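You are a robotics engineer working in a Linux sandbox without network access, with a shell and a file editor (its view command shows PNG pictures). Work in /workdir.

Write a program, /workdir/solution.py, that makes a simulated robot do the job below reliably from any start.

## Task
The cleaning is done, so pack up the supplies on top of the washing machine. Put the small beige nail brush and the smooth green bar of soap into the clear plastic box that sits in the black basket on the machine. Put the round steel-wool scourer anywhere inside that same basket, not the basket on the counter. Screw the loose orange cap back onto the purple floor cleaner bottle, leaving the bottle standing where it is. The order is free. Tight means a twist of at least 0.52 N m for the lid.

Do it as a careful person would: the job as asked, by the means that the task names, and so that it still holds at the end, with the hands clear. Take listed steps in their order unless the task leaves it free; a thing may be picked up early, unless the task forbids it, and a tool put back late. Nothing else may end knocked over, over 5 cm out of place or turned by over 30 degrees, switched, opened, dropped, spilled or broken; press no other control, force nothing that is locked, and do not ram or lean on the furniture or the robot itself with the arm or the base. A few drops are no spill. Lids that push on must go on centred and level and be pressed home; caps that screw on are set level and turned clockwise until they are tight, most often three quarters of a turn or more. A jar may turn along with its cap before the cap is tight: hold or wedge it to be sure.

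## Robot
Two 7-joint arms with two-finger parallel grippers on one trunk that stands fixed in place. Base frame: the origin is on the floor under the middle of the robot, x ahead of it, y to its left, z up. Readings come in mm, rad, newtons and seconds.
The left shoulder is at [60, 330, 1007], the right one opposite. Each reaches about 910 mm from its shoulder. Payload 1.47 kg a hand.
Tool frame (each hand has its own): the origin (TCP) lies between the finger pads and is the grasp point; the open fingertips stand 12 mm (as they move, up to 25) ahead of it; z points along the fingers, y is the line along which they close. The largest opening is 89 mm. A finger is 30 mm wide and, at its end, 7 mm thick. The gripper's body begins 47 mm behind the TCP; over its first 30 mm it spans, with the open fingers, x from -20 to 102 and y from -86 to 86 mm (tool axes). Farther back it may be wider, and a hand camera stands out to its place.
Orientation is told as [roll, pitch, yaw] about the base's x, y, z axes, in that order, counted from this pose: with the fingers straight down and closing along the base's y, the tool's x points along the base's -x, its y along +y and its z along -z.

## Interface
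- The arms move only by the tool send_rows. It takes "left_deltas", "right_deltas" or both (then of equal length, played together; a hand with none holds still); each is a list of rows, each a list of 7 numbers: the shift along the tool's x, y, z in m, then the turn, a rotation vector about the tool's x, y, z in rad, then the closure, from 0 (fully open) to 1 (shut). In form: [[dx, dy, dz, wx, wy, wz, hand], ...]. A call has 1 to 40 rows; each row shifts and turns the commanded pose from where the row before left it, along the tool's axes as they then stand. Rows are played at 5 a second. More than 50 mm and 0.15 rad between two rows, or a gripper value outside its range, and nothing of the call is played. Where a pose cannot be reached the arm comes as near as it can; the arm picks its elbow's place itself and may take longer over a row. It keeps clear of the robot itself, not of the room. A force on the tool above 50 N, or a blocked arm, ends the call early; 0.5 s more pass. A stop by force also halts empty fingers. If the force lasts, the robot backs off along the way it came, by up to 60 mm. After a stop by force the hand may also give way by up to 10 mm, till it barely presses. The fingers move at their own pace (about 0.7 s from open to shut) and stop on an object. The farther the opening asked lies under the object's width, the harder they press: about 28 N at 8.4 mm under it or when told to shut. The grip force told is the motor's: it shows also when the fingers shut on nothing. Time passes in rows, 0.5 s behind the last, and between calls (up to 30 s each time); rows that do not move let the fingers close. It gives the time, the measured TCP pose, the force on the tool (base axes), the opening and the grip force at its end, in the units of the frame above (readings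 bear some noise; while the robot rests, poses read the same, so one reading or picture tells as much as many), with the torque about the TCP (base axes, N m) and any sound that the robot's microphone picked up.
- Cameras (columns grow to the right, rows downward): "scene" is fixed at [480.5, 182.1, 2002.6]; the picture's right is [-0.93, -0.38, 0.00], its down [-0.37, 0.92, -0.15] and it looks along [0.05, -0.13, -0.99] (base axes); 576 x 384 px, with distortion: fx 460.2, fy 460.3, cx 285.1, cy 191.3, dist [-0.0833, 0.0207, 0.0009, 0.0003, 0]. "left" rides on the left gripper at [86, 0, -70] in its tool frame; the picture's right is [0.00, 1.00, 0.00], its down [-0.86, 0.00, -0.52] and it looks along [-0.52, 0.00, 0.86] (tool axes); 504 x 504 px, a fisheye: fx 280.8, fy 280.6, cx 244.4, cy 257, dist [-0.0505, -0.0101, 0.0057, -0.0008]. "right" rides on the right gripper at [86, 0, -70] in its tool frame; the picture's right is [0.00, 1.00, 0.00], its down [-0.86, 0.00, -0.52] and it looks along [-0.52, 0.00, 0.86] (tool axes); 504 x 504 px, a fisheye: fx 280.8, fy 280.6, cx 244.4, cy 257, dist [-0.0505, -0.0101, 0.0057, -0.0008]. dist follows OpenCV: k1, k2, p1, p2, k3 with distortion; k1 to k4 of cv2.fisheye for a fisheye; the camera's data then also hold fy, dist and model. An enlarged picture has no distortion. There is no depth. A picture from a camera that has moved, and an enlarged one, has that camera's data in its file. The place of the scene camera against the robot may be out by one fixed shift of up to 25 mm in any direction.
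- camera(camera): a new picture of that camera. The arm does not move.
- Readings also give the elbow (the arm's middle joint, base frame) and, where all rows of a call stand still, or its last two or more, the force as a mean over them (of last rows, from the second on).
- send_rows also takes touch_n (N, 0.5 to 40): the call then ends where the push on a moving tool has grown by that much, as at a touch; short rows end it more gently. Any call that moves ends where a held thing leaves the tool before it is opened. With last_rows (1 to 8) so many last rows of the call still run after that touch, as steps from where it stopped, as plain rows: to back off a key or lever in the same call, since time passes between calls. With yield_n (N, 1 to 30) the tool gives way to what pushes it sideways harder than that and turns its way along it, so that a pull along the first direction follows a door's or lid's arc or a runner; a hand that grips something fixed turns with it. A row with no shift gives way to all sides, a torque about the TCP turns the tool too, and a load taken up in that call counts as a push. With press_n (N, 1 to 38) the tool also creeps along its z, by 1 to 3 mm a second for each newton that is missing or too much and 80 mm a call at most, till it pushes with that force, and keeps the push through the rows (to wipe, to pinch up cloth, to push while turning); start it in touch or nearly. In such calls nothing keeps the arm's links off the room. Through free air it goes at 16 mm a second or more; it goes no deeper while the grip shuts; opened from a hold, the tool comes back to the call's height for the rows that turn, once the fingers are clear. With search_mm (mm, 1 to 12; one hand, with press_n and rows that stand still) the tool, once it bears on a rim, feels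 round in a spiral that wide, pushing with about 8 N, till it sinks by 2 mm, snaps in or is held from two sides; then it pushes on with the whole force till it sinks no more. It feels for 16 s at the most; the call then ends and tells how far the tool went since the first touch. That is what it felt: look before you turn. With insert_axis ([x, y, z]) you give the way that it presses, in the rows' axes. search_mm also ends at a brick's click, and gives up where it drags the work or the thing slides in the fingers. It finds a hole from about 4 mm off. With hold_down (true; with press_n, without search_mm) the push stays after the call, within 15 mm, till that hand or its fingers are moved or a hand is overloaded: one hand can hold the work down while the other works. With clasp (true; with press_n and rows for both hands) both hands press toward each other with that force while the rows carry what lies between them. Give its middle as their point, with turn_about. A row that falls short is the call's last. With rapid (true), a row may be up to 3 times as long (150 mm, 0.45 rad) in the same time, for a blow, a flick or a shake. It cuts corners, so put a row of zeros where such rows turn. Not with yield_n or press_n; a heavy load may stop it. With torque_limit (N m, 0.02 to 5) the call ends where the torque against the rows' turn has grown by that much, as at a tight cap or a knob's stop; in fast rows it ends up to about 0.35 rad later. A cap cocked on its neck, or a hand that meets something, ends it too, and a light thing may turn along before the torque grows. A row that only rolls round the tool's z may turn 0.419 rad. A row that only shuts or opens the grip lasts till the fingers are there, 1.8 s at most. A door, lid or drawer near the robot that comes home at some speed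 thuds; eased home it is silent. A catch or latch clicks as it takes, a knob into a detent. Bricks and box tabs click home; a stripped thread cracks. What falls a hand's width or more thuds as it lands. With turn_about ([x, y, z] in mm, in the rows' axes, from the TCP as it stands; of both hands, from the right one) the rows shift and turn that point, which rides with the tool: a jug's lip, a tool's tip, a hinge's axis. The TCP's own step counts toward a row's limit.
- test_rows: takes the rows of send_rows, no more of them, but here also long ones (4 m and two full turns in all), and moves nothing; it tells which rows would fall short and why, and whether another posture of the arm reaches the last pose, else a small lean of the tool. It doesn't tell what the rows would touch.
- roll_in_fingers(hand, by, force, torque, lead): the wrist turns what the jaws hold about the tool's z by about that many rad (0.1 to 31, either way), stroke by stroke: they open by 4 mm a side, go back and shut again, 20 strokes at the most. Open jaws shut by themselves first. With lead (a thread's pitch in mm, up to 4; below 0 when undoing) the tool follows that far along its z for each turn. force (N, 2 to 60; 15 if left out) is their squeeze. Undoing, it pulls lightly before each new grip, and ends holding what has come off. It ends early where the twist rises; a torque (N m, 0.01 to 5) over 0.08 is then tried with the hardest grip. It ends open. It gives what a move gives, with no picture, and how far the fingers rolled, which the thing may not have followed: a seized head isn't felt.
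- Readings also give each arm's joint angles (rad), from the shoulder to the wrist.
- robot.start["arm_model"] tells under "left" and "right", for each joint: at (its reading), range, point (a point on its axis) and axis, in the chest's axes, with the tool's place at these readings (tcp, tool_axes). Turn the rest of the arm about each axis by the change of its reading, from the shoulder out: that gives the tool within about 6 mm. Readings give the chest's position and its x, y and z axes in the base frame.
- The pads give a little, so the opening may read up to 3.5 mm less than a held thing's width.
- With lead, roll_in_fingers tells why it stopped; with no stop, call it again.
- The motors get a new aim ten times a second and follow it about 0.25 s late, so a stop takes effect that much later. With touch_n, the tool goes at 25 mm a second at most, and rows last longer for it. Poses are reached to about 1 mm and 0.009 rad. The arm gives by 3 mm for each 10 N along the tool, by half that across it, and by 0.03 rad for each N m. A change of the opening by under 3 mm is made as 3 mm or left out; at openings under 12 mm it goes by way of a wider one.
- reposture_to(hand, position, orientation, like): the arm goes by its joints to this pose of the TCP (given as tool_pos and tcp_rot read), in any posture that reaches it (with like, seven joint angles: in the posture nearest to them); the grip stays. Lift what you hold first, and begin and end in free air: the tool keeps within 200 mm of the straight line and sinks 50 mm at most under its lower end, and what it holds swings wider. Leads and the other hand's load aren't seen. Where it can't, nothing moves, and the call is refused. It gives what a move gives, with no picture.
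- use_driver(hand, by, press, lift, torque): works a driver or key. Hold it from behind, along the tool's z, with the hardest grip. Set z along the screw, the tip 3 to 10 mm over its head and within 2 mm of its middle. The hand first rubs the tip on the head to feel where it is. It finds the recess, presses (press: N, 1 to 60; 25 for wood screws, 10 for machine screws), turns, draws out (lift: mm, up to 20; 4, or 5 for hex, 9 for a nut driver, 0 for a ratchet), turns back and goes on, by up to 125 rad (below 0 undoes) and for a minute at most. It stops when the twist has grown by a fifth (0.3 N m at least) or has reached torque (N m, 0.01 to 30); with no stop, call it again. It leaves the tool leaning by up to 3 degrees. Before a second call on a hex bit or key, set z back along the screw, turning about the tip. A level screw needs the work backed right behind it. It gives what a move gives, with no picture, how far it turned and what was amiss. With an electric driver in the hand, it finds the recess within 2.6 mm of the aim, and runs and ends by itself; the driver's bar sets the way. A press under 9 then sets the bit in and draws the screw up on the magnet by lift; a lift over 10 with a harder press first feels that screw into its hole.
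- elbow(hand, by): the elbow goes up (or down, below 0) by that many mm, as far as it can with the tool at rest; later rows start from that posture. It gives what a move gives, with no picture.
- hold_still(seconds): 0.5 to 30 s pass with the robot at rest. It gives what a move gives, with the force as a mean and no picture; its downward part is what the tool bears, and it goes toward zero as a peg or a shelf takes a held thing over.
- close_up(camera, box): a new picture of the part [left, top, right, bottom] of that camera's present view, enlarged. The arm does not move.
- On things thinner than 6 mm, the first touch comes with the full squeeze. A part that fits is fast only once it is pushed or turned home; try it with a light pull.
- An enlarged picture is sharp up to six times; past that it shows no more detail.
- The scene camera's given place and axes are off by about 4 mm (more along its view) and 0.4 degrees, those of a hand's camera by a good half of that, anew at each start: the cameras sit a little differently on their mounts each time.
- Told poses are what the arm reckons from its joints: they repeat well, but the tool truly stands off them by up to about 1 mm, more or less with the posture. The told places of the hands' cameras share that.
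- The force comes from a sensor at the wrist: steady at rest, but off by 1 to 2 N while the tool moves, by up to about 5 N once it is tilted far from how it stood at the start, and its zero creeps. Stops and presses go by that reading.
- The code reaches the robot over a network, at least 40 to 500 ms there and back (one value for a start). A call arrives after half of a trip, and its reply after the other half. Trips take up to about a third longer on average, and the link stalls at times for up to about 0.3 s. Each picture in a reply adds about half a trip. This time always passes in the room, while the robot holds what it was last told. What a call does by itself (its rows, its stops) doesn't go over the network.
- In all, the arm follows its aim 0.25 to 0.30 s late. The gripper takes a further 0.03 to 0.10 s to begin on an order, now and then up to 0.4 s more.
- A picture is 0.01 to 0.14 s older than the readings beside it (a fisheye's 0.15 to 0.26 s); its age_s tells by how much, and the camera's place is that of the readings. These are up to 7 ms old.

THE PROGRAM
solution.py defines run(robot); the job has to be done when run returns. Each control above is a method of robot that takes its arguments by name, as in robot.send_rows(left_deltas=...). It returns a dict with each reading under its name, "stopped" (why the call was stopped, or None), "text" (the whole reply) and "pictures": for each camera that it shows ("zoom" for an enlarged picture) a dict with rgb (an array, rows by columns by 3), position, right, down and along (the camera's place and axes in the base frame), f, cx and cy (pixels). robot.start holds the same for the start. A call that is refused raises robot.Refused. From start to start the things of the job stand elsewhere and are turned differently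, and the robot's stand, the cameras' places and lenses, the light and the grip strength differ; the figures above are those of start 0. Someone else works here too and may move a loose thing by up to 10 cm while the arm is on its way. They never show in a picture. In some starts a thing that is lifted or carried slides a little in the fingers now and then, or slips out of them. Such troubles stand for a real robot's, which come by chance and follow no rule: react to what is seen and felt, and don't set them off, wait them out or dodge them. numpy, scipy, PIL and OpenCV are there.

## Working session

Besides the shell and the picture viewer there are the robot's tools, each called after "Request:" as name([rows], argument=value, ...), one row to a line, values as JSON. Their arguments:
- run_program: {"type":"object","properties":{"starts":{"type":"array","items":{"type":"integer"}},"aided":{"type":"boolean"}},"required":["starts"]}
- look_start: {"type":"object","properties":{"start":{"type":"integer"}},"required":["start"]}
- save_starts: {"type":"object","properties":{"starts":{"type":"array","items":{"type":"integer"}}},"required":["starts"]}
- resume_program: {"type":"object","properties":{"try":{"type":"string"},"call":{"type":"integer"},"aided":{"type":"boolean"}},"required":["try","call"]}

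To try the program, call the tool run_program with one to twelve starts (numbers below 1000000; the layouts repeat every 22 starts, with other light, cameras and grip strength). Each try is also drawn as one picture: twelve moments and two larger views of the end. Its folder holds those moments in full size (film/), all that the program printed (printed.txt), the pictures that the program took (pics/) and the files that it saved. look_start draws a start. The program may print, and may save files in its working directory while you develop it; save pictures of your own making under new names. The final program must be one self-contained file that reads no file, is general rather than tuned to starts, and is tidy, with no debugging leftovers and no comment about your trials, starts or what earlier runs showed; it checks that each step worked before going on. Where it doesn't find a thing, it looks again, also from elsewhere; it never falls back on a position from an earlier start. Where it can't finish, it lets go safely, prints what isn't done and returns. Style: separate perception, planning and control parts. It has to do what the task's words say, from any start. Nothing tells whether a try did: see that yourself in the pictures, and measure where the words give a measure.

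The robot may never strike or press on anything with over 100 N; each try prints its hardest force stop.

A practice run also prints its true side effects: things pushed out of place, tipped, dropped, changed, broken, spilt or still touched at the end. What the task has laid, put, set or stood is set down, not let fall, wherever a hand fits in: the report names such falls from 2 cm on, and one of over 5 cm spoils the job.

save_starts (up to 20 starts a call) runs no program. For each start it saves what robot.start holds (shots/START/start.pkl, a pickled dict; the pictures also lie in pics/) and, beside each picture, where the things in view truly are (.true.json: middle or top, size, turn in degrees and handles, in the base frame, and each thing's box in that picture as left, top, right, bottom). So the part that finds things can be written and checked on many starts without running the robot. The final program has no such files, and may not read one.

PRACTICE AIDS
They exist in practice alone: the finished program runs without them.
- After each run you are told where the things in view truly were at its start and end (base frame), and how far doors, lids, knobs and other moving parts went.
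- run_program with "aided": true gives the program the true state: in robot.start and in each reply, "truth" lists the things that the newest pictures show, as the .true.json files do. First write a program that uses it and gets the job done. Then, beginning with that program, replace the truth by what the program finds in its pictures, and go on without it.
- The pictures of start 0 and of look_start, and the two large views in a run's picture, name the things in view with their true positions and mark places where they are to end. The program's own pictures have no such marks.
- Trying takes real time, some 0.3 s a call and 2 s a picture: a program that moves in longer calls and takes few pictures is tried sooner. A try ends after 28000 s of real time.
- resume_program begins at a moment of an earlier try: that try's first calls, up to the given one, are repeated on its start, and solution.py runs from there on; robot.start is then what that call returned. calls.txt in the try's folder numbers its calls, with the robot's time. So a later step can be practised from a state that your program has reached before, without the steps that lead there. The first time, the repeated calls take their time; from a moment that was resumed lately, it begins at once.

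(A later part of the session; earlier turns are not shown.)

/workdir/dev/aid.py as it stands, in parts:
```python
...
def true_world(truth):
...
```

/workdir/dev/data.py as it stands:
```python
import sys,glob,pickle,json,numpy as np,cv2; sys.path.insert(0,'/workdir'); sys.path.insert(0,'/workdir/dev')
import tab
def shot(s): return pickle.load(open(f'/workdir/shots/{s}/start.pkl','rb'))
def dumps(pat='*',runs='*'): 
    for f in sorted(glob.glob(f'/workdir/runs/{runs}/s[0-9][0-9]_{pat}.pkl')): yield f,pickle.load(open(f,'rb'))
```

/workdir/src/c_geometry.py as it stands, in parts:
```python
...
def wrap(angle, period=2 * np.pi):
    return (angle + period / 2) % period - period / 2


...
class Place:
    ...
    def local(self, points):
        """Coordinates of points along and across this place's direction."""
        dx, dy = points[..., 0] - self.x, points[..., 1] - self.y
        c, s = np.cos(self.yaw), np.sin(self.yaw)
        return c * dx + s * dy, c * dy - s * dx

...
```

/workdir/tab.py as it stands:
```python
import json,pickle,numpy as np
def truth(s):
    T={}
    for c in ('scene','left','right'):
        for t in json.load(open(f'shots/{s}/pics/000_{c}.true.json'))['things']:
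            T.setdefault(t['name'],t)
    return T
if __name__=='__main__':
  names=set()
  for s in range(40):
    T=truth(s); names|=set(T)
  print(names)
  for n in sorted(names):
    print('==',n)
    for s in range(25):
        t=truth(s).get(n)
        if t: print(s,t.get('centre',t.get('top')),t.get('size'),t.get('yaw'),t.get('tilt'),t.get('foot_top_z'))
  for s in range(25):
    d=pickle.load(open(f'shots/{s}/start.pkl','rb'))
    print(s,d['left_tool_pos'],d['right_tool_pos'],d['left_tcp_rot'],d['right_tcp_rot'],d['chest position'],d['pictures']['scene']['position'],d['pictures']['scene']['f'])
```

```bash
cd /workdir && cat src/e3_carry.py src/e4_bottle.py src/f1_control.py
```

```text
# ======================================================================================
# Planning: taking things and setting them down
# ======================================================================================

PITCHES = np.radians((0, 10, -10, 20, -20, 30, 40))
ROLLS = np.radians((0, 7, -7, 14, -14, 21, -21))
WRIST_BEHIND_TCP, WRIST_REACH = 247.0, 728.0


@dataclass
class Reach:
    """A way in to a tool pose: the posture to start from in free air, and the straight legs from there."""
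    entry: np.ndarray
    stops: list
    final: np.ndarray
    cost: float


@dataclass
class Grip:
    """How a thing sits in the fingers: the middle of its underside and its axes, in the tool frame."""
    name: str
    foot: np.ndarray
    axes: np.ndarray

    @classmethod
    def planned(cls, name, pitch):
        """Across the thing's width, with the fingertips a little over what it lies on."""
        shape, tool = SHAPES[name], tool_axes(0.0, pitch)
        height = shape.tip_height + tip_reach(shape.width) * np.cos(pitch) + 12 * abs(np.sin(pitch))
        tcp = shape.grip_height * Z - tool[:, 2] * (height - shape.grip_height) / np.cos(pitch)
        return cls(name, -tool.T @ tcp, tool.T)

    def tool_poses(self, foot, axes):
        """Where the tool is when the thing's underside is at foot and its axes are as given."""
        tool = axes @ self.axes.T
        return foot - tool @ self.foot, tool

    def load(self):
        """Balls that cover the thing's sides, in the tool frame."""
        shape, radius = SHAPES[self.name], 3.0
        rim, _ = outline(shape.length / 2 - radius, shape.width / 2 - radius, shape.corner - radius, 11.0)
        centres = np.vstack([np.column_stack([rim, np.full(len(rim), z)]) for z in (radius, shape.height - radius)])
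        return np.column_stack([self.foot + centres @ self.axes.T, np.full(len(centres), radius)])

    def balls(self, extra_opening=0.0):
        """Balls that cover the gripper with its load."""
        return np.vstack([hand_balls(min(SHAPES[self.name].width + extra_opening, OPEN_WIDTH)), self.load()])


def crowding(gap):
    """The cost of passing an obstacle this closely."""
    return 6 / (np.maximum(gap, -2) + 3)


def reaches_from_above(space, position, axes, cost, balls, in_basket, least_gap, name, now, tries=24):
    """Ways down to the cheapest of the given tool poses, the last leg of them straight down."""
    arm, ignore = space.arm, ("top", name)
    rise, height = (66.0, 172.0) if in_basket else (50.0, 105.0)
    keep = np.linalg.norm(position + rise * Z - WRIST_BEHIND_TCP * axes[..., 2] - arm.shoulder, axis=1) < WRIST_REACH
    position, axes, cost = position[keep], axes[keep], cost[keep]
    # bulky parts are kept farther from obstacles than the fingers and their load
    padded = balls + np.outer(balls[:, 3] > 7, (0, 0, 0, 4))
    gap = space.hand_gap(position, axes, padded, ignore)
    order = np.argsort(cost + crowding(gap))
    order = order[gap[order] > least_gap]
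    reaches = []
    for first in range(0, min(len(order), 12 * tries), tries):
        chosen = order[first:first + tries]
        index, q = arm.postures(position[chosen], axes[chosen])
        index = chosen[index]
        for retreat, lean in ((0, 0), (25, 0.1), (50, 0.2), (20, 0.3), (80, 0.1)):
            if not len(index):
                break
            homeward = unit((arm.shoulder - position[index]) * (1, 1, 0))
            stops = [(position[index] + rise * Z, axes[index]),
                     (position[index] + height * Z + retreat * homeward,
                      Rotation.from_rotvec(lean * np.cross(Z, homeward)).as_matrix() @ axes[index])]
            path, good = arm.trace(q, stops)
            hand, links = np.full((2, len(q)), -np.inf)
            tools = arm.tool(path[good])
            hand[good] = space.hand_gap(*tools, padded, ignore).min(1)
            good &= hand > least_gap
            links[good] = space.arm_gap(path[good][:, ::-2], balls).min(1)
            good &= links > 0
            total = cost[index] + crowding(hand) + crowding(links + 8) + lean + 0.3 * np.abs(q[:, 2])
            total += 0.06 / (path[..., 3].min(1) - LEAST_ELBOW_BEND + 0.1)
            if now is not None:
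                total += 0.5 * joint_distance(now, path[:, -1])
            reaches += [Reach(path[k, -1], [(stops[0][0][k], axes[index[k]]), (position[index[k]], axes[index[k]])], q[k], total[k])
                        for k in np.flatnonzero(good)]
            index, q = index[~good], q[~good]
        if len(reaches) >= 3:
            break
    return sorted(reaches, key=lambda reach: reach.cost)


def poses_over(grip, spots):
    """Tool poses, and their costs, with the gripped thing on the spots (x, y, z, yaw, cost): either way round and rolled a little."""
    flips, rolls = np.array(list(itertools.product((0, np.pi), ROLLS))).T
    spots, flips, rolls = np.repeat(spots, len(rolls), 0), np.tile(flips, len(spots)), np.tile(rolls, len(spots))
    foot = spots[:, :3] + np.outer(0.4 * SHAPES[grip.name].width * np.abs(np.sin(rolls)), Z)
    position, axes = grip.tool_poses(foot, turn(Z, spots[:, 3] + flips) @ turn(X, rolls))
    return position, axes, spots[:, 4] + 9 * rolls ** 2 + 1.2 * np.abs(rolls)


def plan_picks(space, grip, now=None):
    """Ways to take a thing with this grip, best first, and the opening to come down with."""
    place, shape = space.world.things[grip.name], SHAPES[grip.name]
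    yaws = np.arange(12) * np.pi / 12 if shape.round else [place.yaw]
    position, axes, cost = poses_over(grip, np.array([(place.x, place.y, place.z, yaw, 0) for yaw in yaws]))
    for opening in np.minimum(shape.width + np.array([28, 16, 8]), OPEN_WIDTH):
        balls = hand_balls(opening)
        clear = (carried(balls, position, axes)[..., 2] - balls[:, 3]).min(1) > place.z + 2
        reaches = reaches_from_above(space, position[clear], axes[clear], 2 * cost[clear], balls,
                                     space.world.in_basket(place.xy), 1.0, grip.name, now)
        if reaches:
            return reaches, opening
    return [], OPEN_WIDTH


def plan_placings(space, grip, spots, now=None):
    """Ways to set the held thing down on one of the spots, best first."""
    return reaches_from_above(space, *poses_over(grip, spots), grip.balls(RELEASE_PLAY),
                              space.world.in_basket(spots[0, :2]), -1.0, grip.name, now)


def footprint_gaps(world, name, spots, ignore=()):
    """Clearance of a thing, were it lying on each of the spots."""
    load = Grip(name, np.zeros(3), np.eye(3)).load()
    return (world.gap(carried(load, spots[:, :3], turn(Z, spots[:, 3])), ("top", name, *ignore)) - load[:, 3]).min(-1)


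def spot_grid(frame, us, vs, yaws, z):
    """Spots (x, y, z, yaw, cost) on a grid in a place's frame, and their coordinates in that frame."""
    u, v, yaw = np.array(list(itertools.product(us, vs, yaws))).T
    return np.column_stack([frame.point(u, v, z), frame.yaw + yaw, np.zeros(len(u))]), u, v, yaw


def best_spots(spots, gap, least_gap, count):
    order = np.argsort(spots[:, 4] + crowding(gap))
    return spots[order[gap[order] > least_gap][:count]]


def box_spots(world, name, leave_room):
    """Spots on the box's floor; the first thing to go in keeps to one end."""
    spots, u, _, yaw = spot_grid(world.box, np.arange(-52, 53, 4), (-4, 0, 4), np.radians(np.arange(0, 180, 15)), BOX_FLOOR_Z)
    gap = footprint_gaps(world, name, spots)
    if leave_room:
        shape = SHAPES[name]
        extent = shape.corner + np.abs([np.cos(yaw), np.sin(yaw)]).T @ (shape.length / 2 - shape.corner, shape.width / 2 - shape.corner)
        spots[:, 4] = 0.06 * np.maximum(14 + extent - np.abs(u), 0)
        gap[np.abs(u) < extent] = -np.inf
    return best_spots(spots, gap, 0.5, 90)


def relay_spots(world, name, shoulders):
    """Free spots on the machine's lid, those that are nearest to both shoulders first."""
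    spots, *_ = spot_grid(world.machine, np.arange(-85, 120, 25), np.arange(-190, 200, 25), np.radians(np.arange(0, 180, 30)), TOP_Z)
    spots[:, 4] = np.max([np.linalg.norm(spots[:, :2] - shoulder[:2], axis=1) for shoulder in shoulders], 0) / 120
    gap = footprint_gaps(world, name, spots)
    u, v = world.machine.local(spots[:, :2])
    on_handle = outline_distance(u - LID_HANDLE[0], v - LID_HANDLE[1], *LID_HANDLE[2:4], 5.0) < SHAPES[name].length / 2 + 8
    gap[on_handle | world.in_basket(spots[:, :2])] = -np.inf
    return best_spots(spots, gap / 12, 2.5, 60)


# ======================================================================================
# Planning: one hand holds the bottle while the other screws the cap on
# ======================================================================================

SIDE_WRISTS = ((0.0, 1.4), (0.0, -0.6), (1.5, 1.0), (-1.5, 1.0), (2.6, 0.8), (-2.6, 0.8))
HOLD_OPENING = 84.0
CAP_HOVER, CAP_SINK = 38.0, 17.0    # the cap's edge over the neck while the hand looks, and under it once it is seated
SCREWING_Z = NECK_Z + 12            # height of the TCP
STROKE = 1.6                        # how far the wrist may roll either way while it screws


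def plan_bottle_holds(space):
    """Ways to take the bottle by its flat sides, best first."""
    bottle, arm = space.world.bottle, space.arm
    side, skew, dip, camera_up, height = np.array(list(itertools.product(
        (0, np.pi), np.radians((0, 11, -11)), np.radians((0, 15, 30, 45)), (0, 1), (110, 135, 155)))).T
    axes = np.where(camera_up[:, None, None] > 0, tool_axes(bottle.yaw + side + skew + np.pi, np.pi / 2 - dip),
                    tool_axes(bottle.yaw + side + skew, dip - np.pi / 2))
    position = bottle.point(0, 0, TOP_Z + height) - (14 + 30 * np.sin(dip) ** 2)[:, None] * unit(axes[..., 2] * (1, 1, 0))
    balls = hand_balls(HOLD_OPENING)
    fits = np.flatnonzero((space.hand_gap(position, axes, balls, ["bottle"]) > 8) & (space.hand_gap(position, axes, balls) > 1))
    index, q = arm.postures(position[fits], axes[fits], (0.0, -0.6, 0.6), SIDE_WRISTS)
    first = np.unique(np.round(q * 8), axis=0, return_index=True)[1]
    first = first[space.arm_gap(q[first], balls) > 0] if len(q) else first
    index, q = fits[index[first]], q[first]
    cost = 0.6 * dip[index] + 4 * np.abs(skew[index]) + 0.3 * np.abs(q[:, 2]) + 0.01 * np.abs(height[index] - 130)
    reaches = []
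    for back, up in ((80, 0), (55, 60), (20, 125)):
        if not len(q):
            break
        position_in, axes_in = position[index], axes[index]
        path, good = arm.trace(q, [(position_in - back * axes_in[..., 2] + up * Z, axes_in)], step=30.0)
        tools = arm.tool(path)
        gap = np.minimum(space.hand_gap(*tools, balls, ["bottle"]).min(1) - 8, space.arm_gap(path[:, ::-2], balls).min(1))
        good &= (gap > 0) & (space.hand_gap(*tools, balls).min(1) > 1)
        total = cost + crowding(gap) + 0.003 * up + 0.15 / (np.abs(path[..., 5]).min(1) + 0.05)
        reaches += [Reach(path[k, -1], [(position_in[k], axes_in[k])], q[k], total[k]) for k in np.flatnonzero(good)]
        index, q, cost = index[~good], q[~good], cost[~good]
    return sorted(reaches, key=lambda reach: reach.cost)


def plan_screwings(space, grip):
    """Ways to hold the cap over the bottle's neck, each with the balls that the arm sweeps to seat it and screw it on."""
    arm, bottle = space.arm, space.world.bottle
    yaws = np.arange(12) * np.pi / 6
    position, axes = grip.tool_poses(bottle.point(0, 0, NECK_Z + CAP_HOVER), turn(Z, yaws))
    index, q = arm.postures(position, axes, (0.0, -0.5, 0.5, -1.0, 1.0))
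    keep = np.abs(q[:, 6]) + STROKE + 0.2 < arm.limits[6, 1]
    index, q = index[keep], q[keep]
    if not len(q):
        return []
    seated = position[index] - (CAP_HOVER + CAP_SINK) * Z
    path, good = arm.trace(q, [(seated, axes[index]), (bottle.point(0, 0, SCREWING_Z), tool_axes(yaws[index]))], step=40.0)
    balls, screwings = hand_balls(60.0), []
    for k in np.flatnonzero(good):
        strokes = path[k, -1] + np.outer(np.linspace(-STROKE, STROKE, 11), np.eye(7)[6])
        swept = np.vstack([path[k, ::2], strokes])
        gap = min(space.arm_gap(swept, balls).min(), space.hand_gap(*arm.tool(swept), balls, ["bottle"]).min() - 8)
        if gap > 0:
            cover = np.vstack([arm.cover(p, balls) for p in (q[k], path[k, 2], path[k, -1])]
                              + [arm.cover(p, balls)[len(ARM_BALLS):] for p in strokes])
            screwings.append((Reach(q[k], [], path[k, -1], crowding(gap) + 0.3 * abs(q[k, 2]) + 0.05 * abs(q[k, 6])), cover))
    return screwings


def plan_capping(world, grip, screwing_arm, holding_arm):
    """Pairs of ways for the screwing and the holding arm that keep clear of each other, best first."""
    holds = plan_bottle_holds(Space(world, holding_arm))[:250]
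    if not holds:
        return []
    balls = hand_balls(HOLD_OPENING)
    covers = np.array([np.vstack([holding_arm.cover(q, balls) for q in (hold.entry, hold.final)]) for hold in holds])
    hold_costs, pairs = np.array([hold.cost for hold in holds]), []
    for screwing, cover in plan_screwings(Space(world, screwing_arm), grip):
        gap = ball_gap(covers[..., :3], covers[0, :, 3], cover[:, :3], cover[:, 3]) - ARM_MARGIN
        cost = screwing.cost + hold_costs + crowding(gap)
        pairs += [(cost[k], screwing, holds[k]) for k in np.flatnonzero(gap > 0)]
    return sorted(pairs, key=lambda pair: pair[0])


# ======================================================================================
# Control
# ======================================================================================

class Trouble(Exception):
    """A step did not go as planned."""


class Body:
    """The robot's controls, with its latest readings."""

    def __init__(self, robot):
        self.robot = robot
        self.readings = dict(robot.start)
        self.arms = {hand: Arm(robot.start, hand) for hand in HANDS}
        self.closure = dict.fromkeys(HANDS, 0.0)

    def call(self, control, **arguments):
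        try:
            reply = getattr(self.robot, control)(**arguments)
        except self.robot.Refused as refusal:
            raise Trouble(f"{control} was refused: {refusal}") from None
        self.readings.update(reply)
        return reply

    def pose(self, hand):
        axes = Rotation.from_euler("xyz", self.readings[f"{hand}_tcp_rot"]).as_matrix() @ FINGERS_DOWN
        return np.array(self.readings[f"{hand}_tool_pos"], float), axes

    def joints(self, hand):
        return np.array(self.readings[f"{hand}_joint angles"], float)

    def width(self, hand):
        return float(self.readings[f"{hand}_gripper_width"])

    def force(self, hand):
        return np.array(self.readings[f"{hand}_wrist_force"], float)

    def balls(self, hand):
        """Balls (centre, radius) that cover one arm and its gripper as they stand."""
        return self.arms[hand].cover(self.joints(hand), hand_balls(self.width(hand)))

    def send(self, hand, rows, **options):
        """Play rows; gives the reason if they were cut short."""
        for first in range(0, len(rows), 40):
            batch = [[float(value) for value in row] for row in rows[first:first + 40]]
            stopped = self.call("send_rows", **{f"{hand}_deltas": batch}, **options)["stopped"]
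            if stopped:
                return stopped
        return None

    def glide(self, hand, stops, step=25.0, **options):
        """Move the tool in straight lines through the given poses; gives the reason if it was stopped."""
        position, axes = self.pose(hand)
        rows = []
        for end, end_axes in stops:
            spin = axes.T @ rotation_between(axes, end_axes)
            count = int(np.ceil(max(np.linalg.norm(end - position) / step, np.linalg.norm(spin) / 0.12, 1)))
            for _ in range(count):
                rows.append([*(axes.T @ (end - position) / count / 1000), *(spin / count), self.closure[hand]])
                axes = axes @ Rotation.from_rotvec(spin / count).as_matrix()
            position = end
        return self.send(hand, rows, **options)

    def shift(self, hand, by, **options):
        position, axes = self.pose(hand)
        return self.glide(hand, [(position + by, axes)], **options)

    def set_opening(self, hand, width):
        self.closure[hand] = float(np.clip(1 - width / OPEN_WIDTH, 0, 1))
        return self.send(hand, [[0, 0, 0, 0, 0, 0, self.closure[hand]]])

    def repose(self, hand, q):
        """Go to a posture by the joints; gives the reason if it was stopped."""
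        position, axes = self.arms[hand].tool(q)
        return self.call("reposture_to", hand=hand, position=position.tolist(), orientation=roll_pitch_yaw(axes),
                         like=q.tolist())["stopped"]
```

```bash
cd /workdir && cat dev/p3.py dev/aid.py dev/cam.py dev/lib.py probe.sh
```

```text
def show(body,h,tag):
    if tag in('down','rise','open','out','up') and not body.readings['stopped']: return
    r=body.readings; p,R=body.pose(h)
    print(tag,'t',r['time_s'],p,'F',r[h+'_wrist_force'],'w',r[h+'_gripper_width'],r[h+'_finger_force'],'|',(r['stopped'] or '')[:70])
class P:
    def __init__(s,robot):
        s.robot=robot; s.body=Body(robot); s.w=true_world(robot.start['truth']); s.n=0
    def space(s,h): return Space(s.w,s.body.arms[h],s.body.balls(other(h)))
    def snap(s,h,tag,pts=()):
        r=s.robot.camera(camera=h); cam=Cam(r['pictures'][h]); st={k:v for k,v in s.body.readings.items() if k not in('pictures','truth')}
        out=dict(wide=r['pictures'][h],truth=r['truth'],st=st,hand=h,zooms={},machine=s.w.machine.__dict__)
        for name,pt,rad in pts:
            u=cam.proj(pt); half=cam.f[0]*np.arctan(rad/np.linalg.norm(pt-cam.o)); half=min(half,u[0],u[1],cam.rgb.shape[1]-u[0],cam.rgb.shape[0]-u[1])
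            if half>20: out['zooms'][name]=s.robot.close_up(camera=h,box=[int(v) for v in (u[0]-half,u[1]-half,u[0]+half,u[1]+half)])['pictures']['zoom']
        dump('s%02d_%s'%(s.n,tag),out); s.n+=1
        for n in NAMES:
            p=true_of(r['truth'],n)
            if p is None: continue
            if n in s.w.things: s.w.things[n]=Place(p.x,p.y,p.yaw,BOX_FLOOR_Z if s.w.in_basket(p.xy) else TOP_Z)
            elif n in('box','bottle'): setattr(s.w,n,p)
            elif n=='basket': s.w.basket=p.shifted(0,0,np.pi if p.local(s.w.box.xy)[1]>0 else 0)
        return r['truth']
    def travel(s,h,reaches,balls,over=False):
        sp=s.space(h)
        for r in reaches[:6]:
            t=_time.time(); route=Router(sp,s.body.joints(h),r.entry,balls,over).route()
            if not route or len(route)>3: print('route',h,route and len(route),'%.1fs'%(_time.time()-t))
            if route:
                for q in route:
                    st=s.body.repose(h,q)
                    if st: raise Trouble(st)
                return r
        raise Trouble('no route %d'%len(reaches))
    def rest(s,h):
        arm=s.body.arms[h]; sp=s.space(h); a=-arm.side*np.radians([60,45,30,15,0,-10,-20,-30])
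        p=arm.shoulder*(1,1,0)+np.column_stack([270*np.cos(a),270*np.sin(a),0*a+1290]); i,q=arm.postures(p,tool_axes(a+np.pi),swivels=(0,))
        b=hand_balls(89); ok=(sp.hand_gap(*arm.tool(q),b)>55)&(sp.arm_gap(q,b)>4)
        s.travel(h,[Reach(x,[],x,0) for x in q[ok]],b)
    def pick(s,h,g):
        b=s.body; sh=SHAPES[g.name]
        for k in range(3):
            rs,op=plan_picks(s.space(h),g,b.joints(h)); r=s.travel(h,rs,hand_balls(89)); t=s.w.things[g.name]
            s.snap(h,'entry_'+g.name,[(g.name,t.point(0,0,t.z+15),75)])
            if np.linalg.norm(s.w.things[g.name].xy-t.xy)<2: break
            print('MOVED',g.name)
        b.set_opening(h,op); b.glide(h,r.stops[:1]); s.snap(h,'rise_'+g.name,[(g.name,t.point(0,0,t.z+15),sh.length*.75)])
        b.glide(h,r.stops[1:],step=5,touch_n=6); show(b,h,'down')
        if g.name=='scourer':
            b.set_opening(h,76); R=b.pose(h)[1]; b.closure[h]=1-44/88.8; b.send(h,[[*(R.T@Z*.0016),0,0,0,1-x/88.8] for x in (68,60,52,44)]+[[0,0,0,0,0,0,b.closure[h]]]*2)
        else: b.set_opening(h,sh.width-12)
        show(b,h,'grip '+g.name)
        b.glide(h,[r.stops[0],b.arms[h].tool(r.entry)]); show(b,h,'up'); s.w.things.pop(g.name)
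        p,R=b.pose(h); T=s.snap(h,'held_'+g.name,[(g.name,p+R@(g.foot+g.axes[:,2]*15),sh.length*.75)])
        print('  exp',p+R@(g.foot+g.axes[:,2]*sh.height/2),[(t['centre'],t['tilt']) for t in T if t['name']==NAMES[g.name]])
    def place(s,h,g,spots):
        b=s.body; sh=SHAPES[g.name]
        rs=plan_placings(s.space(h),g,spots,b.joints(h)); r=s.travel(h,rs,g.balls(),True)
        inb=s.w.in_basket(spots[0,:2]); z=[('box',s.w.box.point(0,0,920),125)] if inb else []
        s.snap(h,'over_'+g.name,z); b.glide(h,r.stops[:1],step=12); show(b,h,'rise'); s.snap(h,'low_'+g.name,z)
        p,R=r.stops[1]; b.glide(h,[(p-8*Z,R)],step=3,touch_n=3); show(b,h,'touch'); print('  over plan',b.pose(h)[0]-p)
        b.set_opening(h,sh.width+RELEASE_PLAY); show(b,h,'open'); b.glide(h,r.stops[:1],step=8); b.glide(h,[b.arms[h].tool(r.entry)]); show(b,h,'out')
        f=p+R@g.foot; A=R@g.axes; s.w.things[g.name]=Place(f[0],f[1],np.arctan2(A[1,0],A[0,0]),spots[0,2]); b.set_opening(h,89)
        T=s.snap(h,'after_'+g.name,z or [(g.name,f+15*Z,75)]); print('  plan',f,[(t['centre'],t.get('tilt')) for t in T if t['name']==NAMES[g.name]])
    def best(s,h,name,spots):
        sp=Space(s.w,s.body.arms[h],np.array([[0,0,3000,1.]])); best=None
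        for pitch in PITCHES:
            g=Grip.planned(name,pitch); pk=plan_picks(sp,g)[0]
            rs=pk and plan_placings(sp,g,spots)
            if rs:
                c=pk[0].cost+rs[0].cost+.6*abs(pitch)
                if best is None or c<best[0]: best=(c,g,pitch)
        if best: print(name,h,'pitch %.0f cost %.2f'%(np.degrees(best[2]),best[0]))
    def cap(s,h,o):
        b=s.body; w=s.w; c=[]
        for pitch in PITCHES:
            g=Grip.planned('cap',pitch); rs=plan_picks(s.space(h),g)[0]
            if rs: c.append((rs[0].cost+2*abs(pitch),pitch,g))
        c,pitch,g=min(c,key=lambda x:x[0]); print('cap pitch %.0f cost %.2f'%(np.degrees(pitch),c)); s.pick(h,g)
        for k in range(3):
            ps=plan_capping(w,g,b.arms[h],b.arms[o]); t=w.bottle; s.travel(h,[ps[0][1]],g.balls(),True)
            s.snap(h,'hover_bottle',[('bottle',t.point(0,0,1000),150),('neck',t.point(0,0,1085),40),('cap',b.pose(h)[0]-15*Z,36)])
            if np.linalg.norm(w.bottle.xy-t.xy)<2: break
            print('MOVED bottle')
        b.set_opening(o,HOLD_OPENING); r=s.travel(o,[p[2] for p in ps if p[1] is ps[0][1]],hand_balls(89)); s.snap(o,'holder_bottle')
        b.glide(o,r.stops,step=5,touch_n=4); show(b,o,'in'); b.set_opening(o,68); b.set_opening(o,50); show(b,o,'held')
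        s.snap(h,'held_bottle',[('bottle',t.point(0,0,1000),150),('neck',t.point(0,0,1085),40)]); t=w.bottle
        T=[x for x in b.robot.camera(camera=h)['truth'] if x['name']=='cleaner bottle'][0]; print('  bottle',T['centre'],T['yaw'],T['tilt'])
        R=b.pose(h)[1]; n=t.shifted(-4.3*(T['tilt']>1)*np.sign(np.cos(t.yaw-w.machine.yaw)),0)
        b.glide(h,[(n.point(0,0,1104)-R@g.foot,R)]); b.glide(h,[(n.point(0,0,1075)-R@g.foot,R)],step=3,touch_n=3); show(b,h,'touch')
        rep=b.call('send_rows',**{h+'_deltas':[[0,0,0,0,0,0,b.closure[h]]]*5},press_n=8,search_mm=5,insert_axis=list(map(float,-R[2]))); show(b,h,'search'); p,R=b.pose(h); f=p+R@g.foot; print('  foot',f,[l for l in rep['text'].split('\n') if 'first touch' in l])
        s.snap(h,'seated',[('cap',f+12*Z,36)]); b.set_opening(h,56); R=tool_axes(np.arctan2(-R[0,1],R[1,1])); b.glide(h,[(np.array([f[0],f[1],SCREWING_Z]),R)],step=4)
        s.snap(h,'centred',[('cap',f+12*Z,36)])
        rep=b.call('roll_in_fingers',hand=h,by=9,force=20,torque=.62,lead=3); print([l for l in rep['text'].split('\n') if l.startswith(('fingers','strokes','stopped','sound'))]); show(b,h,'roll')
        b.set_opening(h,62); b.shift(h,58*Z); s.snap(h,'capped',[('cap',t.point(0,0,1090),40)])
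        b.set_opening(o,68); b.set_opening(o,HOLD_OPENING); b.glide(o,[b.arms[o].tool(r.entry)],step=10); s.rest(o); b.set_opening(h,89); b.set_opening(o,89)
def run(robot):
    s=P(robot); w=s.w; b=s.body
    h='right' if w.box.y<-200 else 'left'; o=other(h)
    s.snap('scene','scene',[('top',w.machine.point(0,0,900),400)])
    s.rest(o); s.cap(h,o)
    for name in ('soap','brush','scourer'):
        def spots():
            if name!='scourer': return box_spots(w,name,name=='soap')
            sp,u,v,_=spot_grid(w.box,np.arange(-30,31,5),(0,),np.radians(np.arange(0,180,15)),890.); sp[:,4]=.03*abs(np.linalg.norm(sp[:,:2]-w.things['soap'].xy,axis=1)-15); return sp
        g=s.best(h,name,spots())
        if g is None:
            s.rest(h); rs=relay_spots(w,name,[a.shoulder for a in b.arms.values()]); g=s.best(o,name,rs); s.pick(o,g); s.place(o,g,rs); s.rest(o)
            g=s.best(h,name,spots())
        s.pick(h,g)
        if name=='scourer':
            sp=spots(); keep=dict(w.things); w.things={k:v for k,v in keep.items() if k=='cap'}; s.place(h,g,sp)
        else: s.place(h,g,spots())
    s.rest(h); s.snap('scene','end',[('top',w.machine.point(0,0,900),400)])


# ---- dev aids
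import pickle, time as _time
np.set_printoptions(precision=2, suppress=True, linewidth=160)
NAMES={'soap':'bar of soap','brush':'nail brush','scourer':'steel scourer','cap':'lid','box':'clear box','basket':'spare basket','bottle':'cleaner bottle'}
def true_of(truth,name):
    for t in truth:
        if t['name']==NAMES[name]:
            c=t.get('centre',t.get('top')); return Place(c[0],c[1],np.radians(t['yaw']))
def true_world(truth):
    b=true_of(truth,'brush'); yaw=b.yaw-np.pi/2
    m=Place(b.x,b.y,yaw).shifted(625-690,22+210)
    w=World(m,true_of(truth,'box'),true_of(truth,'basket'),true_of(truth,'bottle'))
    if w.basket.local(w.box.xy)[1]>0: w.basket=w.basket.shifted(0,0,np.pi)
    for n in SHAPES:
        p=true_of(truth,n)
        if p: w.things[n]=p
    if 'cap' not in w.things: w.things['cap']=m.shifted(400-625,60-22)
    return w
def dump(name,o): pickle.dump(o,open(name+'.pkl','wb'))
def other(h): return 'left' if h=='right' else 'right'
WRISTS=((0,1.4),(0,-.6),(1.5,1.),(-1.5,1.),(2.6,.8),(-2.6,.8))
def goto(body,w,h,p,R,balls=None,wrists=WRISTS,clearance=28):
    sp=Space(w,body.arms[h],body.balls(other(h))); balls=hand_balls(body.width(h)) if balls is None else balls
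    i,q=sp.arm.postures(np.array([p],float),np.array([R]),wrists=wrists)
    if not len(q): print('no ik',h,p); return False
    g=sp.arm_gap(q,balls); q=q[g>0]
    if not len(q): print('no clear',h,p,g); return False
    q=q[np.argsort(joint_distance(body.joints(h),q))]
    for c in q[:3]:
        t=_time.time(); r=sp.route(body.joints(h),c,balls,clearance)
        if r is None: print('no route'); continue
        for v in r:
            t0=body.readings['time_s']; q0=body.joints(h); s=body.repose(h,v)
            print('repose',h,s,'dt %.1f'%(body.readings['time_s']-t0),'dq',v-q0,'err',body.joints(h)-v,body.pose(h)[0]-sp.arm.tool(v)[0])
        return True
    return False
import numpy as np, cv2, pickle, json
class Cam:
    def __init__(s,p):
        s.rgb=p.get('rgb'); s.o=np.array(p['position'],float)
        A=np.array([p['right'],p['down'],p['along']],float); U,_,V=np.linalg.svd(A); s.A=U@V
        s.f=np.array([p['f'],p.get('fy',p['f'])]); s.c=np.array([p['cx'],p['cy']]); s.model=p.get('model'); s.d=np.array(p.get('dist',[0]*5),float)
    def proj(s,P):
        P=np.asarray(P,float); v=(P-s.o)@s.A.T
        if s.model=='fisheye':
            r=np.hypot(v[...,0],v[...,1])+1e-9; t=np.arctan2(r,v[...,2]); k=s.d
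            td=t*(1+t**2*(k[0]+t**2*(k[1]+t**2*(k[2]+t**2*k[3])))); n=v[...,:2]*(td/r)[...,None]
        else:
            n=v[...,:2]/np.maximum(v[...,2:],1e-6)
            if s.model:
                k1,k2,p1,p2,k3=s.d; x,y=n[...,0],n[...,1]; r2=x*x+y*y; g=1+r2*(k1+r2*(k2+r2*k3))
                n=np.stack([x*g+2*p1*x*y+p2*(r2+2*x*x),y*g+p1*(r2+2*y*y)+2*p2*x*y],-1)
        return n*s.f+s.c
    def ray(s,uv):
        uv=np.asarray(uv,float); n=((uv-s.c)/s.f).reshape(-1,2)
        if s.model=='fisheye':
            td=np.linalg.norm(n,axis=1)+1e-12; t=td.copy(); k=s.d
            for _ in range(8): t=td/(1+t**2*(k[0]+t**2*(k[1]+t**2*(k[2]+t**2*k[3]))))
            v=np.c_[n*(np.sin(t)/td)[:,None],np.cos(t)]
        else:
            if s.model: n=cv2.undistortPoints(n.reshape(-1,1,2),np.eye(3),s.d).reshape(-1,2)
            v=np.c_[n,np.ones(len(n))]; v/=np.linalg.norm(v,axis=1)[:,None]
        return (v@s.A).reshape(uv.shape[:-1]+(3,))
    def onz(s,uv,z):
        r=s.ray(uv); return s.o+r*((z-s.o[2])/r[...,2:])
    def ortho(s,x0,x1,y0,y1,z,res=1.):
        # rows: x decreasing, cols: y decreasing
        X,Y=np.meshgrid(np.arange(x1,x0,-res),np.arange(y1,y0,-res),indexing='ij')
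        uv=s.proj(np.stack([X,Y,np.full_like(X,z,dtype=float)],-1)).astype(np.float32)
        return cv2.remap(s.rgb,uv[...,0],uv[...,1],cv2.INTER_LINEAR)
def tri(rays):
    A=np.zeros((3,3));b=np.zeros(3)
    for o,d in rays:
        M=np.eye(3)-np.outer(d,d);A+=M;b+=M@o
    p=np.linalg.solve(A,b); return p,[round(float(np.linalg.norm(np.cross(p-o,d))),1) for o,d in rays]
def shot(s): return pickle.load(open(f'/workdir/shots/{s}/start.pkl','rb'))
import glob,os,sys
sys.path.insert(0,'/workdir/dev'); os.chdir('/workdir')
from data import shot,dumps,tab,pickle,json
from view import sheet
for _f in sorted(glob.glob('/workdir/src/*.py'))+['/workdir/dev/aid.py']:
    exec(compile(open(_f).read(),_f,'exec'))
import time
_T={}
def tints(s):
    if s not in _T:
        st=shot(s); m=true_world(list(tab.truth(s).values())).machine
        _T[s]={c:colour_cast(View(st['pictures'][c]),locate_machine(View(st['pictures'][c]),m,50,[0],4.)[1]) for c in ('scene','left','right')}
    return _T[s]
def run_tints(run):
    if run not in _T:
        d=next(dumps('scene',run))[1]; m=Place(**d['machine']); t={}
        for c in ('scene','left','right'):
            f=f'/workdir/runs/{run}/pics/000_{c}'
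            if not os.path.exists(f+'.png'): f=None
            t[c]=f
        s=int(run.split('start')[1]); _T[run]=tints(s)
    return _T[run]
#!/bin/bash
cd /workdir; cat $(ls src/*.py | grep -v z_run) dev/aid.py dev/cam.py "$1" > solution.py; python3 -m py_compile solution.py
```

View /workdir/start0/pics/000_scene.png

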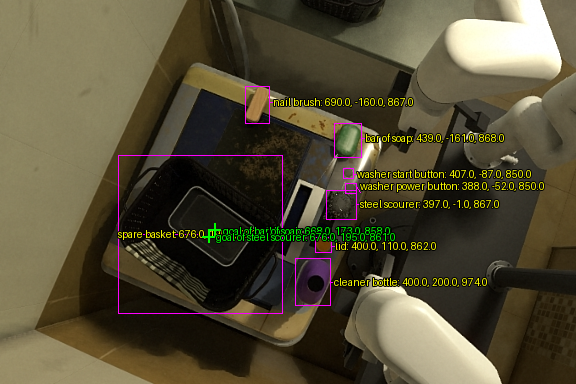

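```bash
cd /workdir && cat dev/fake.py dev/data.py dev/view.py; ls runs; ls runs/011_start45; cat dev/d8.py | head -40
```

```text
"""Kinematic stand-in for the robot: moves joints only; things follow the grip."""
import sys,copy,pickle,numpy as np; sys.path.insert(0,'/workdir')
import solution as S, tab
from scipy.spatial.transform import Rotation
NAMES={'soap':'bar of soap','brush':'nail brush','scourer':'steel scourer','cap':'lid','bottle':'cleaner bottle'}
class Fake:
    class Refused(Exception): pass
    def __init__(s,n):
        s.start=pickle.load(open(f'/workdir/shots/{n}/start.pkl','rb')); s.T=tab.truth(n); c=S.true_world(list(s.T.values())).things['cap']; s.T.setdefault('lid',dict(name='lid',centre=[c.x,c.y,862],size=[40,40,24],yaw=0,tilt=0)); s.start['truth']=list(s.T.values())
        s.arms={h:S.Arm(s.start,h) for h in S.HANDS}; s.q={h:np.array(s.start[h+'_joint angles']) for h in S.HANDS}; s.w=dict.fromkeys(S.HANDS,88.8); s.held={}; s.t=0; s.log=[]
        s.off={h:np.array(s.start[h+'_tool_pos'])-s.arms[h].tool(s.q[h])[0] for h in S.HANDS}
    def reply(s,**k):
        s.t+=1; r=dict(stopped=None,text='',time_s=s.t,pictures={},truth=copy.deepcopy(list(s.T.values())))
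        for h in S.HANDS:
            p,R=s.arms[h].tool(s.q[h]); r.update({h+'_tool_pos':list(p),h+'_tcp_rot':S.roll_pitch_yaw(R),h+'_joint angles':list(s.q[h]),h+'_gripper_width':s.w[h],h+'_wrist_force':[0,0,0],h+'_ft_torque':[0,0,0],h+'_finger_force':25*(h in s.held)})
        r.update(k); return r
    def moved(s,h):
        if h in s.held:
            n,c,A=s.held[h]; p,R=s.arms[h].tool(s.q[h]); s.T[NAMES[n]]['centre']=list(p+R@c); B=R@A; s.T[NAMES[n]]['yaw']=np.degrees(np.arctan2(B[1,0],B[0,0]))
    def reposture_to(s,hand,position,orientation,like):
        s.log.append((hand,'repose',np.round(position),np.round(np.array(like)-s.q[hand],1))); s.q[hand]=np.array(like); s.moved(hand); return s.reply()
    def send_rows(s,left_deltas=None,right_deltas=None,**o):
        h,rows=('left',left_deltas) if left_deltas else ('right',right_deltas); a=s.arms[h]; p,R=a.tool(s.q[h]); stop=None
        for r in rows:
            assert np.linalg.norm(r[:3])<=.05 and np.linalg.norm(r[3:6])<=.15
            p=p+R@np.array(r[:3])*1000; R=R@Rotation.from_rotvec(r[3:6]).as_matrix(); q,ok=a.follow(s.q[h][None],p[None],R[None],6); s.q[h]=q[0]; s.moved(h)
            if not ok[0]: print('FAKE: unreachable row')
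            w=88.8*(1-r[6]); s.w[h]=w
            for n in NAMES:
                t=s.T[NAMES[n]]; W=t['size'][1]; c=np.array(t['centre'])
                if w<W and np.linalg.norm(c-p)<(60 if n=='bottle' else 35):
                    s.w[h]=W-1
                    if h not in s.held and n!='bottle': s.held[h]=(n,R.T@(c-p),R.T@S.turn(S.Z,np.radians(t['yaw'])))
            if h in s.held and w>s.T[NAMES[s.held[h][0]]]['size'][1]: del s.held[h]
        return s.reply()
    def camera(s,camera): return s.reply(pictures={camera:s.start['pictures'][camera]})
    def close_up(s,camera,box): return s.reply(pictures={'zoom':s.start['pictures'][camera]})
    def roll_in_fingers(s,hand,**k):
        s.held.pop(hand,None); s.w[hand]=58; return s.reply(stopped='the twist at the wrist rose to the torque asked for')
    def hold_still(s,seconds): return s.reply()
if __name__=='__main__':
    import time; S.dump=lambda *a:None
    for n in map(int,sys.argv[1:]):
        print('=====',n); f=Fake(n); t=time.time(); S.run(f); print('cpu %.0f calls %d'%(time.time()-t,f.t))
import sys,glob,pickle,json,numpy as np,cv2; sys.path.insert(0,'/workdir'); sys.path.insert(0,'/workdir/dev')
import tab
def shot(s): return pickle.load(open(f'/workdir/shots/{s}/start.pkl','rb'))
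def dumps(pat='*',runs='*'): 
    for f in sorted(glob.glob(f'/workdir/runs/{runs}/s[0-9][0-9]_{pat}.pkl')): yield f,pickle.load(open(f,'rb'))
import sys,pickle,glob,numpy as np,cv2
from PIL import Image
def sheet(ims,cols,size,out='/tmp/m.png'):
    ims=[cv2.resize(i,(size,int(size*i.shape[0]/i.shape[1])),interpolation=cv2.INTER_AREA) for i in ims]
    h=max(i.shape[0] for i in ims); S=np.zeros((h*((len(ims)+cols-1)//cols),size*cols,3),np.uint8)
    for k,i in enumerate(ims): S[k//cols*h:k//cols*h+i.shape[0],k%cols*size:(k%cols+1)*size]=i if i.ndim==3 else i[...,None]
    Image.fromarray(S).save(out)
if __name__=='__main__':
    ims=[]
    for f in sys.argv[4:]:
        d=pickle.load(open(f,'rb'))
        if 'w' in sys.argv[1]: ims.append(d['wide']['rgb'])
        if 'z' in sys.argv[1]: ims+=[z['rgb'] for z in d['zooms'].values()]
    sheet(ims,int(sys.argv[2]),int(sys.argv[3]))
003_start0
004_start0
005_start18
006_start1
007_start2
008_start2
009_start0
009_start19
010_start0
010_start19
011_start45
011_start52
011_start61
calls.txt
film
film.png
pics
printed.txt
s00_scene.pkl
s01_entry_cap.pkl
s02_rise_cap.pkl
s03_held_cap.pkl
s04_hover_bottle.pkl
s05_holder_bottle.pkl
s06_held_bottle.pkl
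s07_seated.pkl
s08_centred.pkl
s09_capped.pkl
s10_entry_soap.pkl
s11_rise_soap.pkl
s12_held_soap.pkl
s13_over_soap.pkl
s14_low_soap.pkl
s15_after_soap.pkl
s16_entry_brush.pkl
s17_rise_brush.pkl
s18_held_brush.pkl
s19_over_brush.pkl
s20_low_brush.pkl
s21_after_brush.pkl
s22_entry_scourer.pkl
s23_rise_scourer.pkl
s24_held_scourer.pkl
s25_over_scourer.pkl
s26_low_scourer.pkl
s27_after_scourer.pkl
s28_end.pkl
solution.py
from lib import *
ims=[]
def err(p,t,per=np.pi): return '%s %.0f'%((p.xy-t.xy).round(),np.degrees(wrap(p.yaw-t.yaw,per)))
for s in range(40):
    st=shot(s); w=true_world(list(tab.truth(s).values())); t0=time.time()
    v=View(st['pictures']['scene']); m=locate_machine(v,w.machine,50,[0],4.)[1]
    V={c:View(st['pictures'][c],tint=tints(s)[c],shift=(*(w.machine.xy-m.xy),0) if c=='scene' else (0,0,0)) for c in ('scene','left','right')}
    v=V['scene']; sc,b=locate_box(v,w.machine,330,np.radians(np.arange(0,180,4))); q,b=fit_box(v,b)
    q,k=locate_basket(v,b); out='%2d box %s basket %.2f %s'%(s,err(b,w.box),q,err(k,w.basket,2*np.pi))
    for vs in (list(V.values()),[V['scene']],[V['left']],[V['right']]):
        q,p=locate_bottle(vs,w.machine,400); out+=' | %.2f %s'%(q,err(p,w.bottle))
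    print(out,'%.1f'%(time.time()-t0))
    if s<12:
      for c in ('left','right'):
        q,p=fit_bottle([V[c]],w.bottle); top=V[c].project(bottle_skin(p)); o=top.mean(0).astype(int)-100; o=np.clip(o,0,304)
        I=cv2.resize(st['pictures'][c]['rgb'][o[1]:o[1]+200,o[0]:o[0]+200],None,fx=2,fy=2); I=np.uint8(np.clip(I*1.6,0,255)); cv2.polylines(I,[cv2.convexHull(np.int32((top-o+.25)*32))],True,(0,255,255),1,cv2.LINE_AA,4); ims.append(I)
sheet(ims,6,300)
```

```bash
cd /workdir && cat > /tmp/l.py <<'E'
import sys; sys.path.insert(0,'dev')
from lib import *
for s in range(22):
    w=true_world(list(tab.truth(s).values())); m=w.machine
    def L(p): 
        u,v=m.local(p.xy); return '(%4.0f %4.0f %4.0f)'%(u,v,np.degrees(wrap(p.yaw-m.yaw)))
    print(s,'m %4.0f %4.0f %3.0f'%(m.x,m.y,np.degrees(m.yaw)),'box',L(w.box),'bask',L(w.basket),'bot',L(w.bottle),*[n[:4]+L(p) for n,p in w.things.items()])
E
python3 /tmp/l.py
```

```text
0 m  625   72   0 box (  43  101  167) bask (  51  123  -13) bot (-225  128  -89) soap(-186 -233   92) brus(  65 -232   90) cap(-225   38    0) scou(-228  -73   67)
1 m  625   22   0 box (  88   74 -143) bask (  75   94   37) bot (-231  168    0) soap(-186 -234   92) brus(  65 -232   90) cap(-225   38    0) scou(-237  -52   33)
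2 m  675   22   0 box (  81  106  -38) bask (  65   88  142) bot (-223  135  -95) soap(-186 -233   92) brus(  65 -232   90) cap(-225   38    0) scou(-215  -55    0)
3 m  625   22   0 box (  91   96  -66) bask (  68   88  114) bot (-216  153 -112) soap(-186 -233   92) brus(  65 -232   90) cap(-225   38    0) scou(-233  -69 -151)
4 m  625   22   0 box (  98  157 -153) bask (  89  179   27) bot (-229  131  106) soap(-186 -233   92) brus(  65 -232   90) scou(-230  -61  177) cap(-225   38    0)
5 m  725   22   0 box (  39  111   97) bask (  63  112  -84) bot (-220  136   82) soap(-186 -233   92) brus(  65 -232   90) cap(-225   38    0) scou(-229  -45   70)
6 m  675   22   0 box (  86   95  177) bask (  89  119   -3) bot (-227  129  -71) soap(-186 -233   92) brus(  65 -232   90) cap(-225   38    0) scou(-224  -66 -179)
7 m  625   22   0 box (  42   84  139) bask (  59  100  -42) bot (-219  197  108) soap(-186 -233   92) brus(  65 -232   90) scou(-225  -53  -40) cap(-225   38    0)
8 m  725   22   0 box (  55  227   74) bask (  77  218 -106) bot (-231  168    0) soap(-186 -233   92) brus(  65 -232   90) scou(-222  -73 -144) cap(-225   38    0)
9 m  725   22   0 box (  82   83 -145) bask (  70  104   35) bot (-231  168    0) soap(-186 -234   92) brus(  65 -232   90) scou(-224  -61 -106) cap(-225   38    0)
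10 m  625   72   0 box (  55  207  102) bask (  79  210  -78) bot (-232  172    3) soap(-186 -233   92) brus(  65 -232   90) cap(-225   38    0) scou(-225 -101  154)
11 m  625   22   0 box ( 210  188  -96) bask ( 185  193   84) bot (-231  168    0) soap(-186 -233   92) brus(  65 -232   90) cap(-225   38    0) scou(-242  -50   84)
12 m  675   72   0 box (  84  115   18) bask (  90   92 -162) bot (-231  137   -3) soap(-186 -233   92) brus(  65 -232   90) cap(-225   38    0) scou(-223  -59  109)
13 m  625   22   0 box ( 114  219  108) bask ( 137  225  -72) bot (-231  168    0) soap(-186 -233   92) brus(  65 -232   90) cap(-225   38    0) scou(-215  -55    0)
14 m  625   22   0 box ( -10  107   86) bask (  14  103  -94) bot (-231  168    0) soap(-186 -234   92) brus(  65 -232   90) cap(-225   38    0) scou(-224  -76 -119)
15 m  625   22   0 box (  70  111   63) bask (  91   99 -117) bot (-214  173  -79) soap(-186 -233   92) brus(  65 -232   90) cap(-225   38    0) scou(-213 -109    8)
16 m  675   22   0 box (  85  105  -47) bask (  66   90  133) bot (-231  168    0) soap(-186 -234   92) brus(  65 -232   90) cap(-225   38    0) scou(-225  -94  -81)
17 m  675   22   0 box (  84  102  -26) bask (  71   81  154) bot (-224  137  120) soap(-186 -233   92) brus(  65 -232   90) cap(-225   38    0) scou(-223  -92  171)
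18 m  725   72   0 box (  65  114   47) bask (  81   96 -133) bot (-213  199  -94) soap(-186 -233   92) brus(  65 -232   90) scou(-221  -83  104) cap(-225   38    0)
19 m  675   22   0 box (  98   75  -10) bask (  92   52  170) bot (-231  168    0) soap(-186 -234   92) brus(  65 -232   90) cap(-225   38    0) scou(-219  -72 -140)
20 m  675   22   0 box ( 112  103  -59) bask (  91   93  121) bot (-232  184   87) soap(-186 -233   92) brus(  65 -232   90) cap(-225   38    0) scou(-223  -73  -96)
21 m  564 -462 -45 box (  95   88 -160) bask (  88  111   20) bot (-231  169    0) soap(-187 -233   92) brus(  65 -232   90) cap(-226   37    0) scou(-216  -64  100)
```

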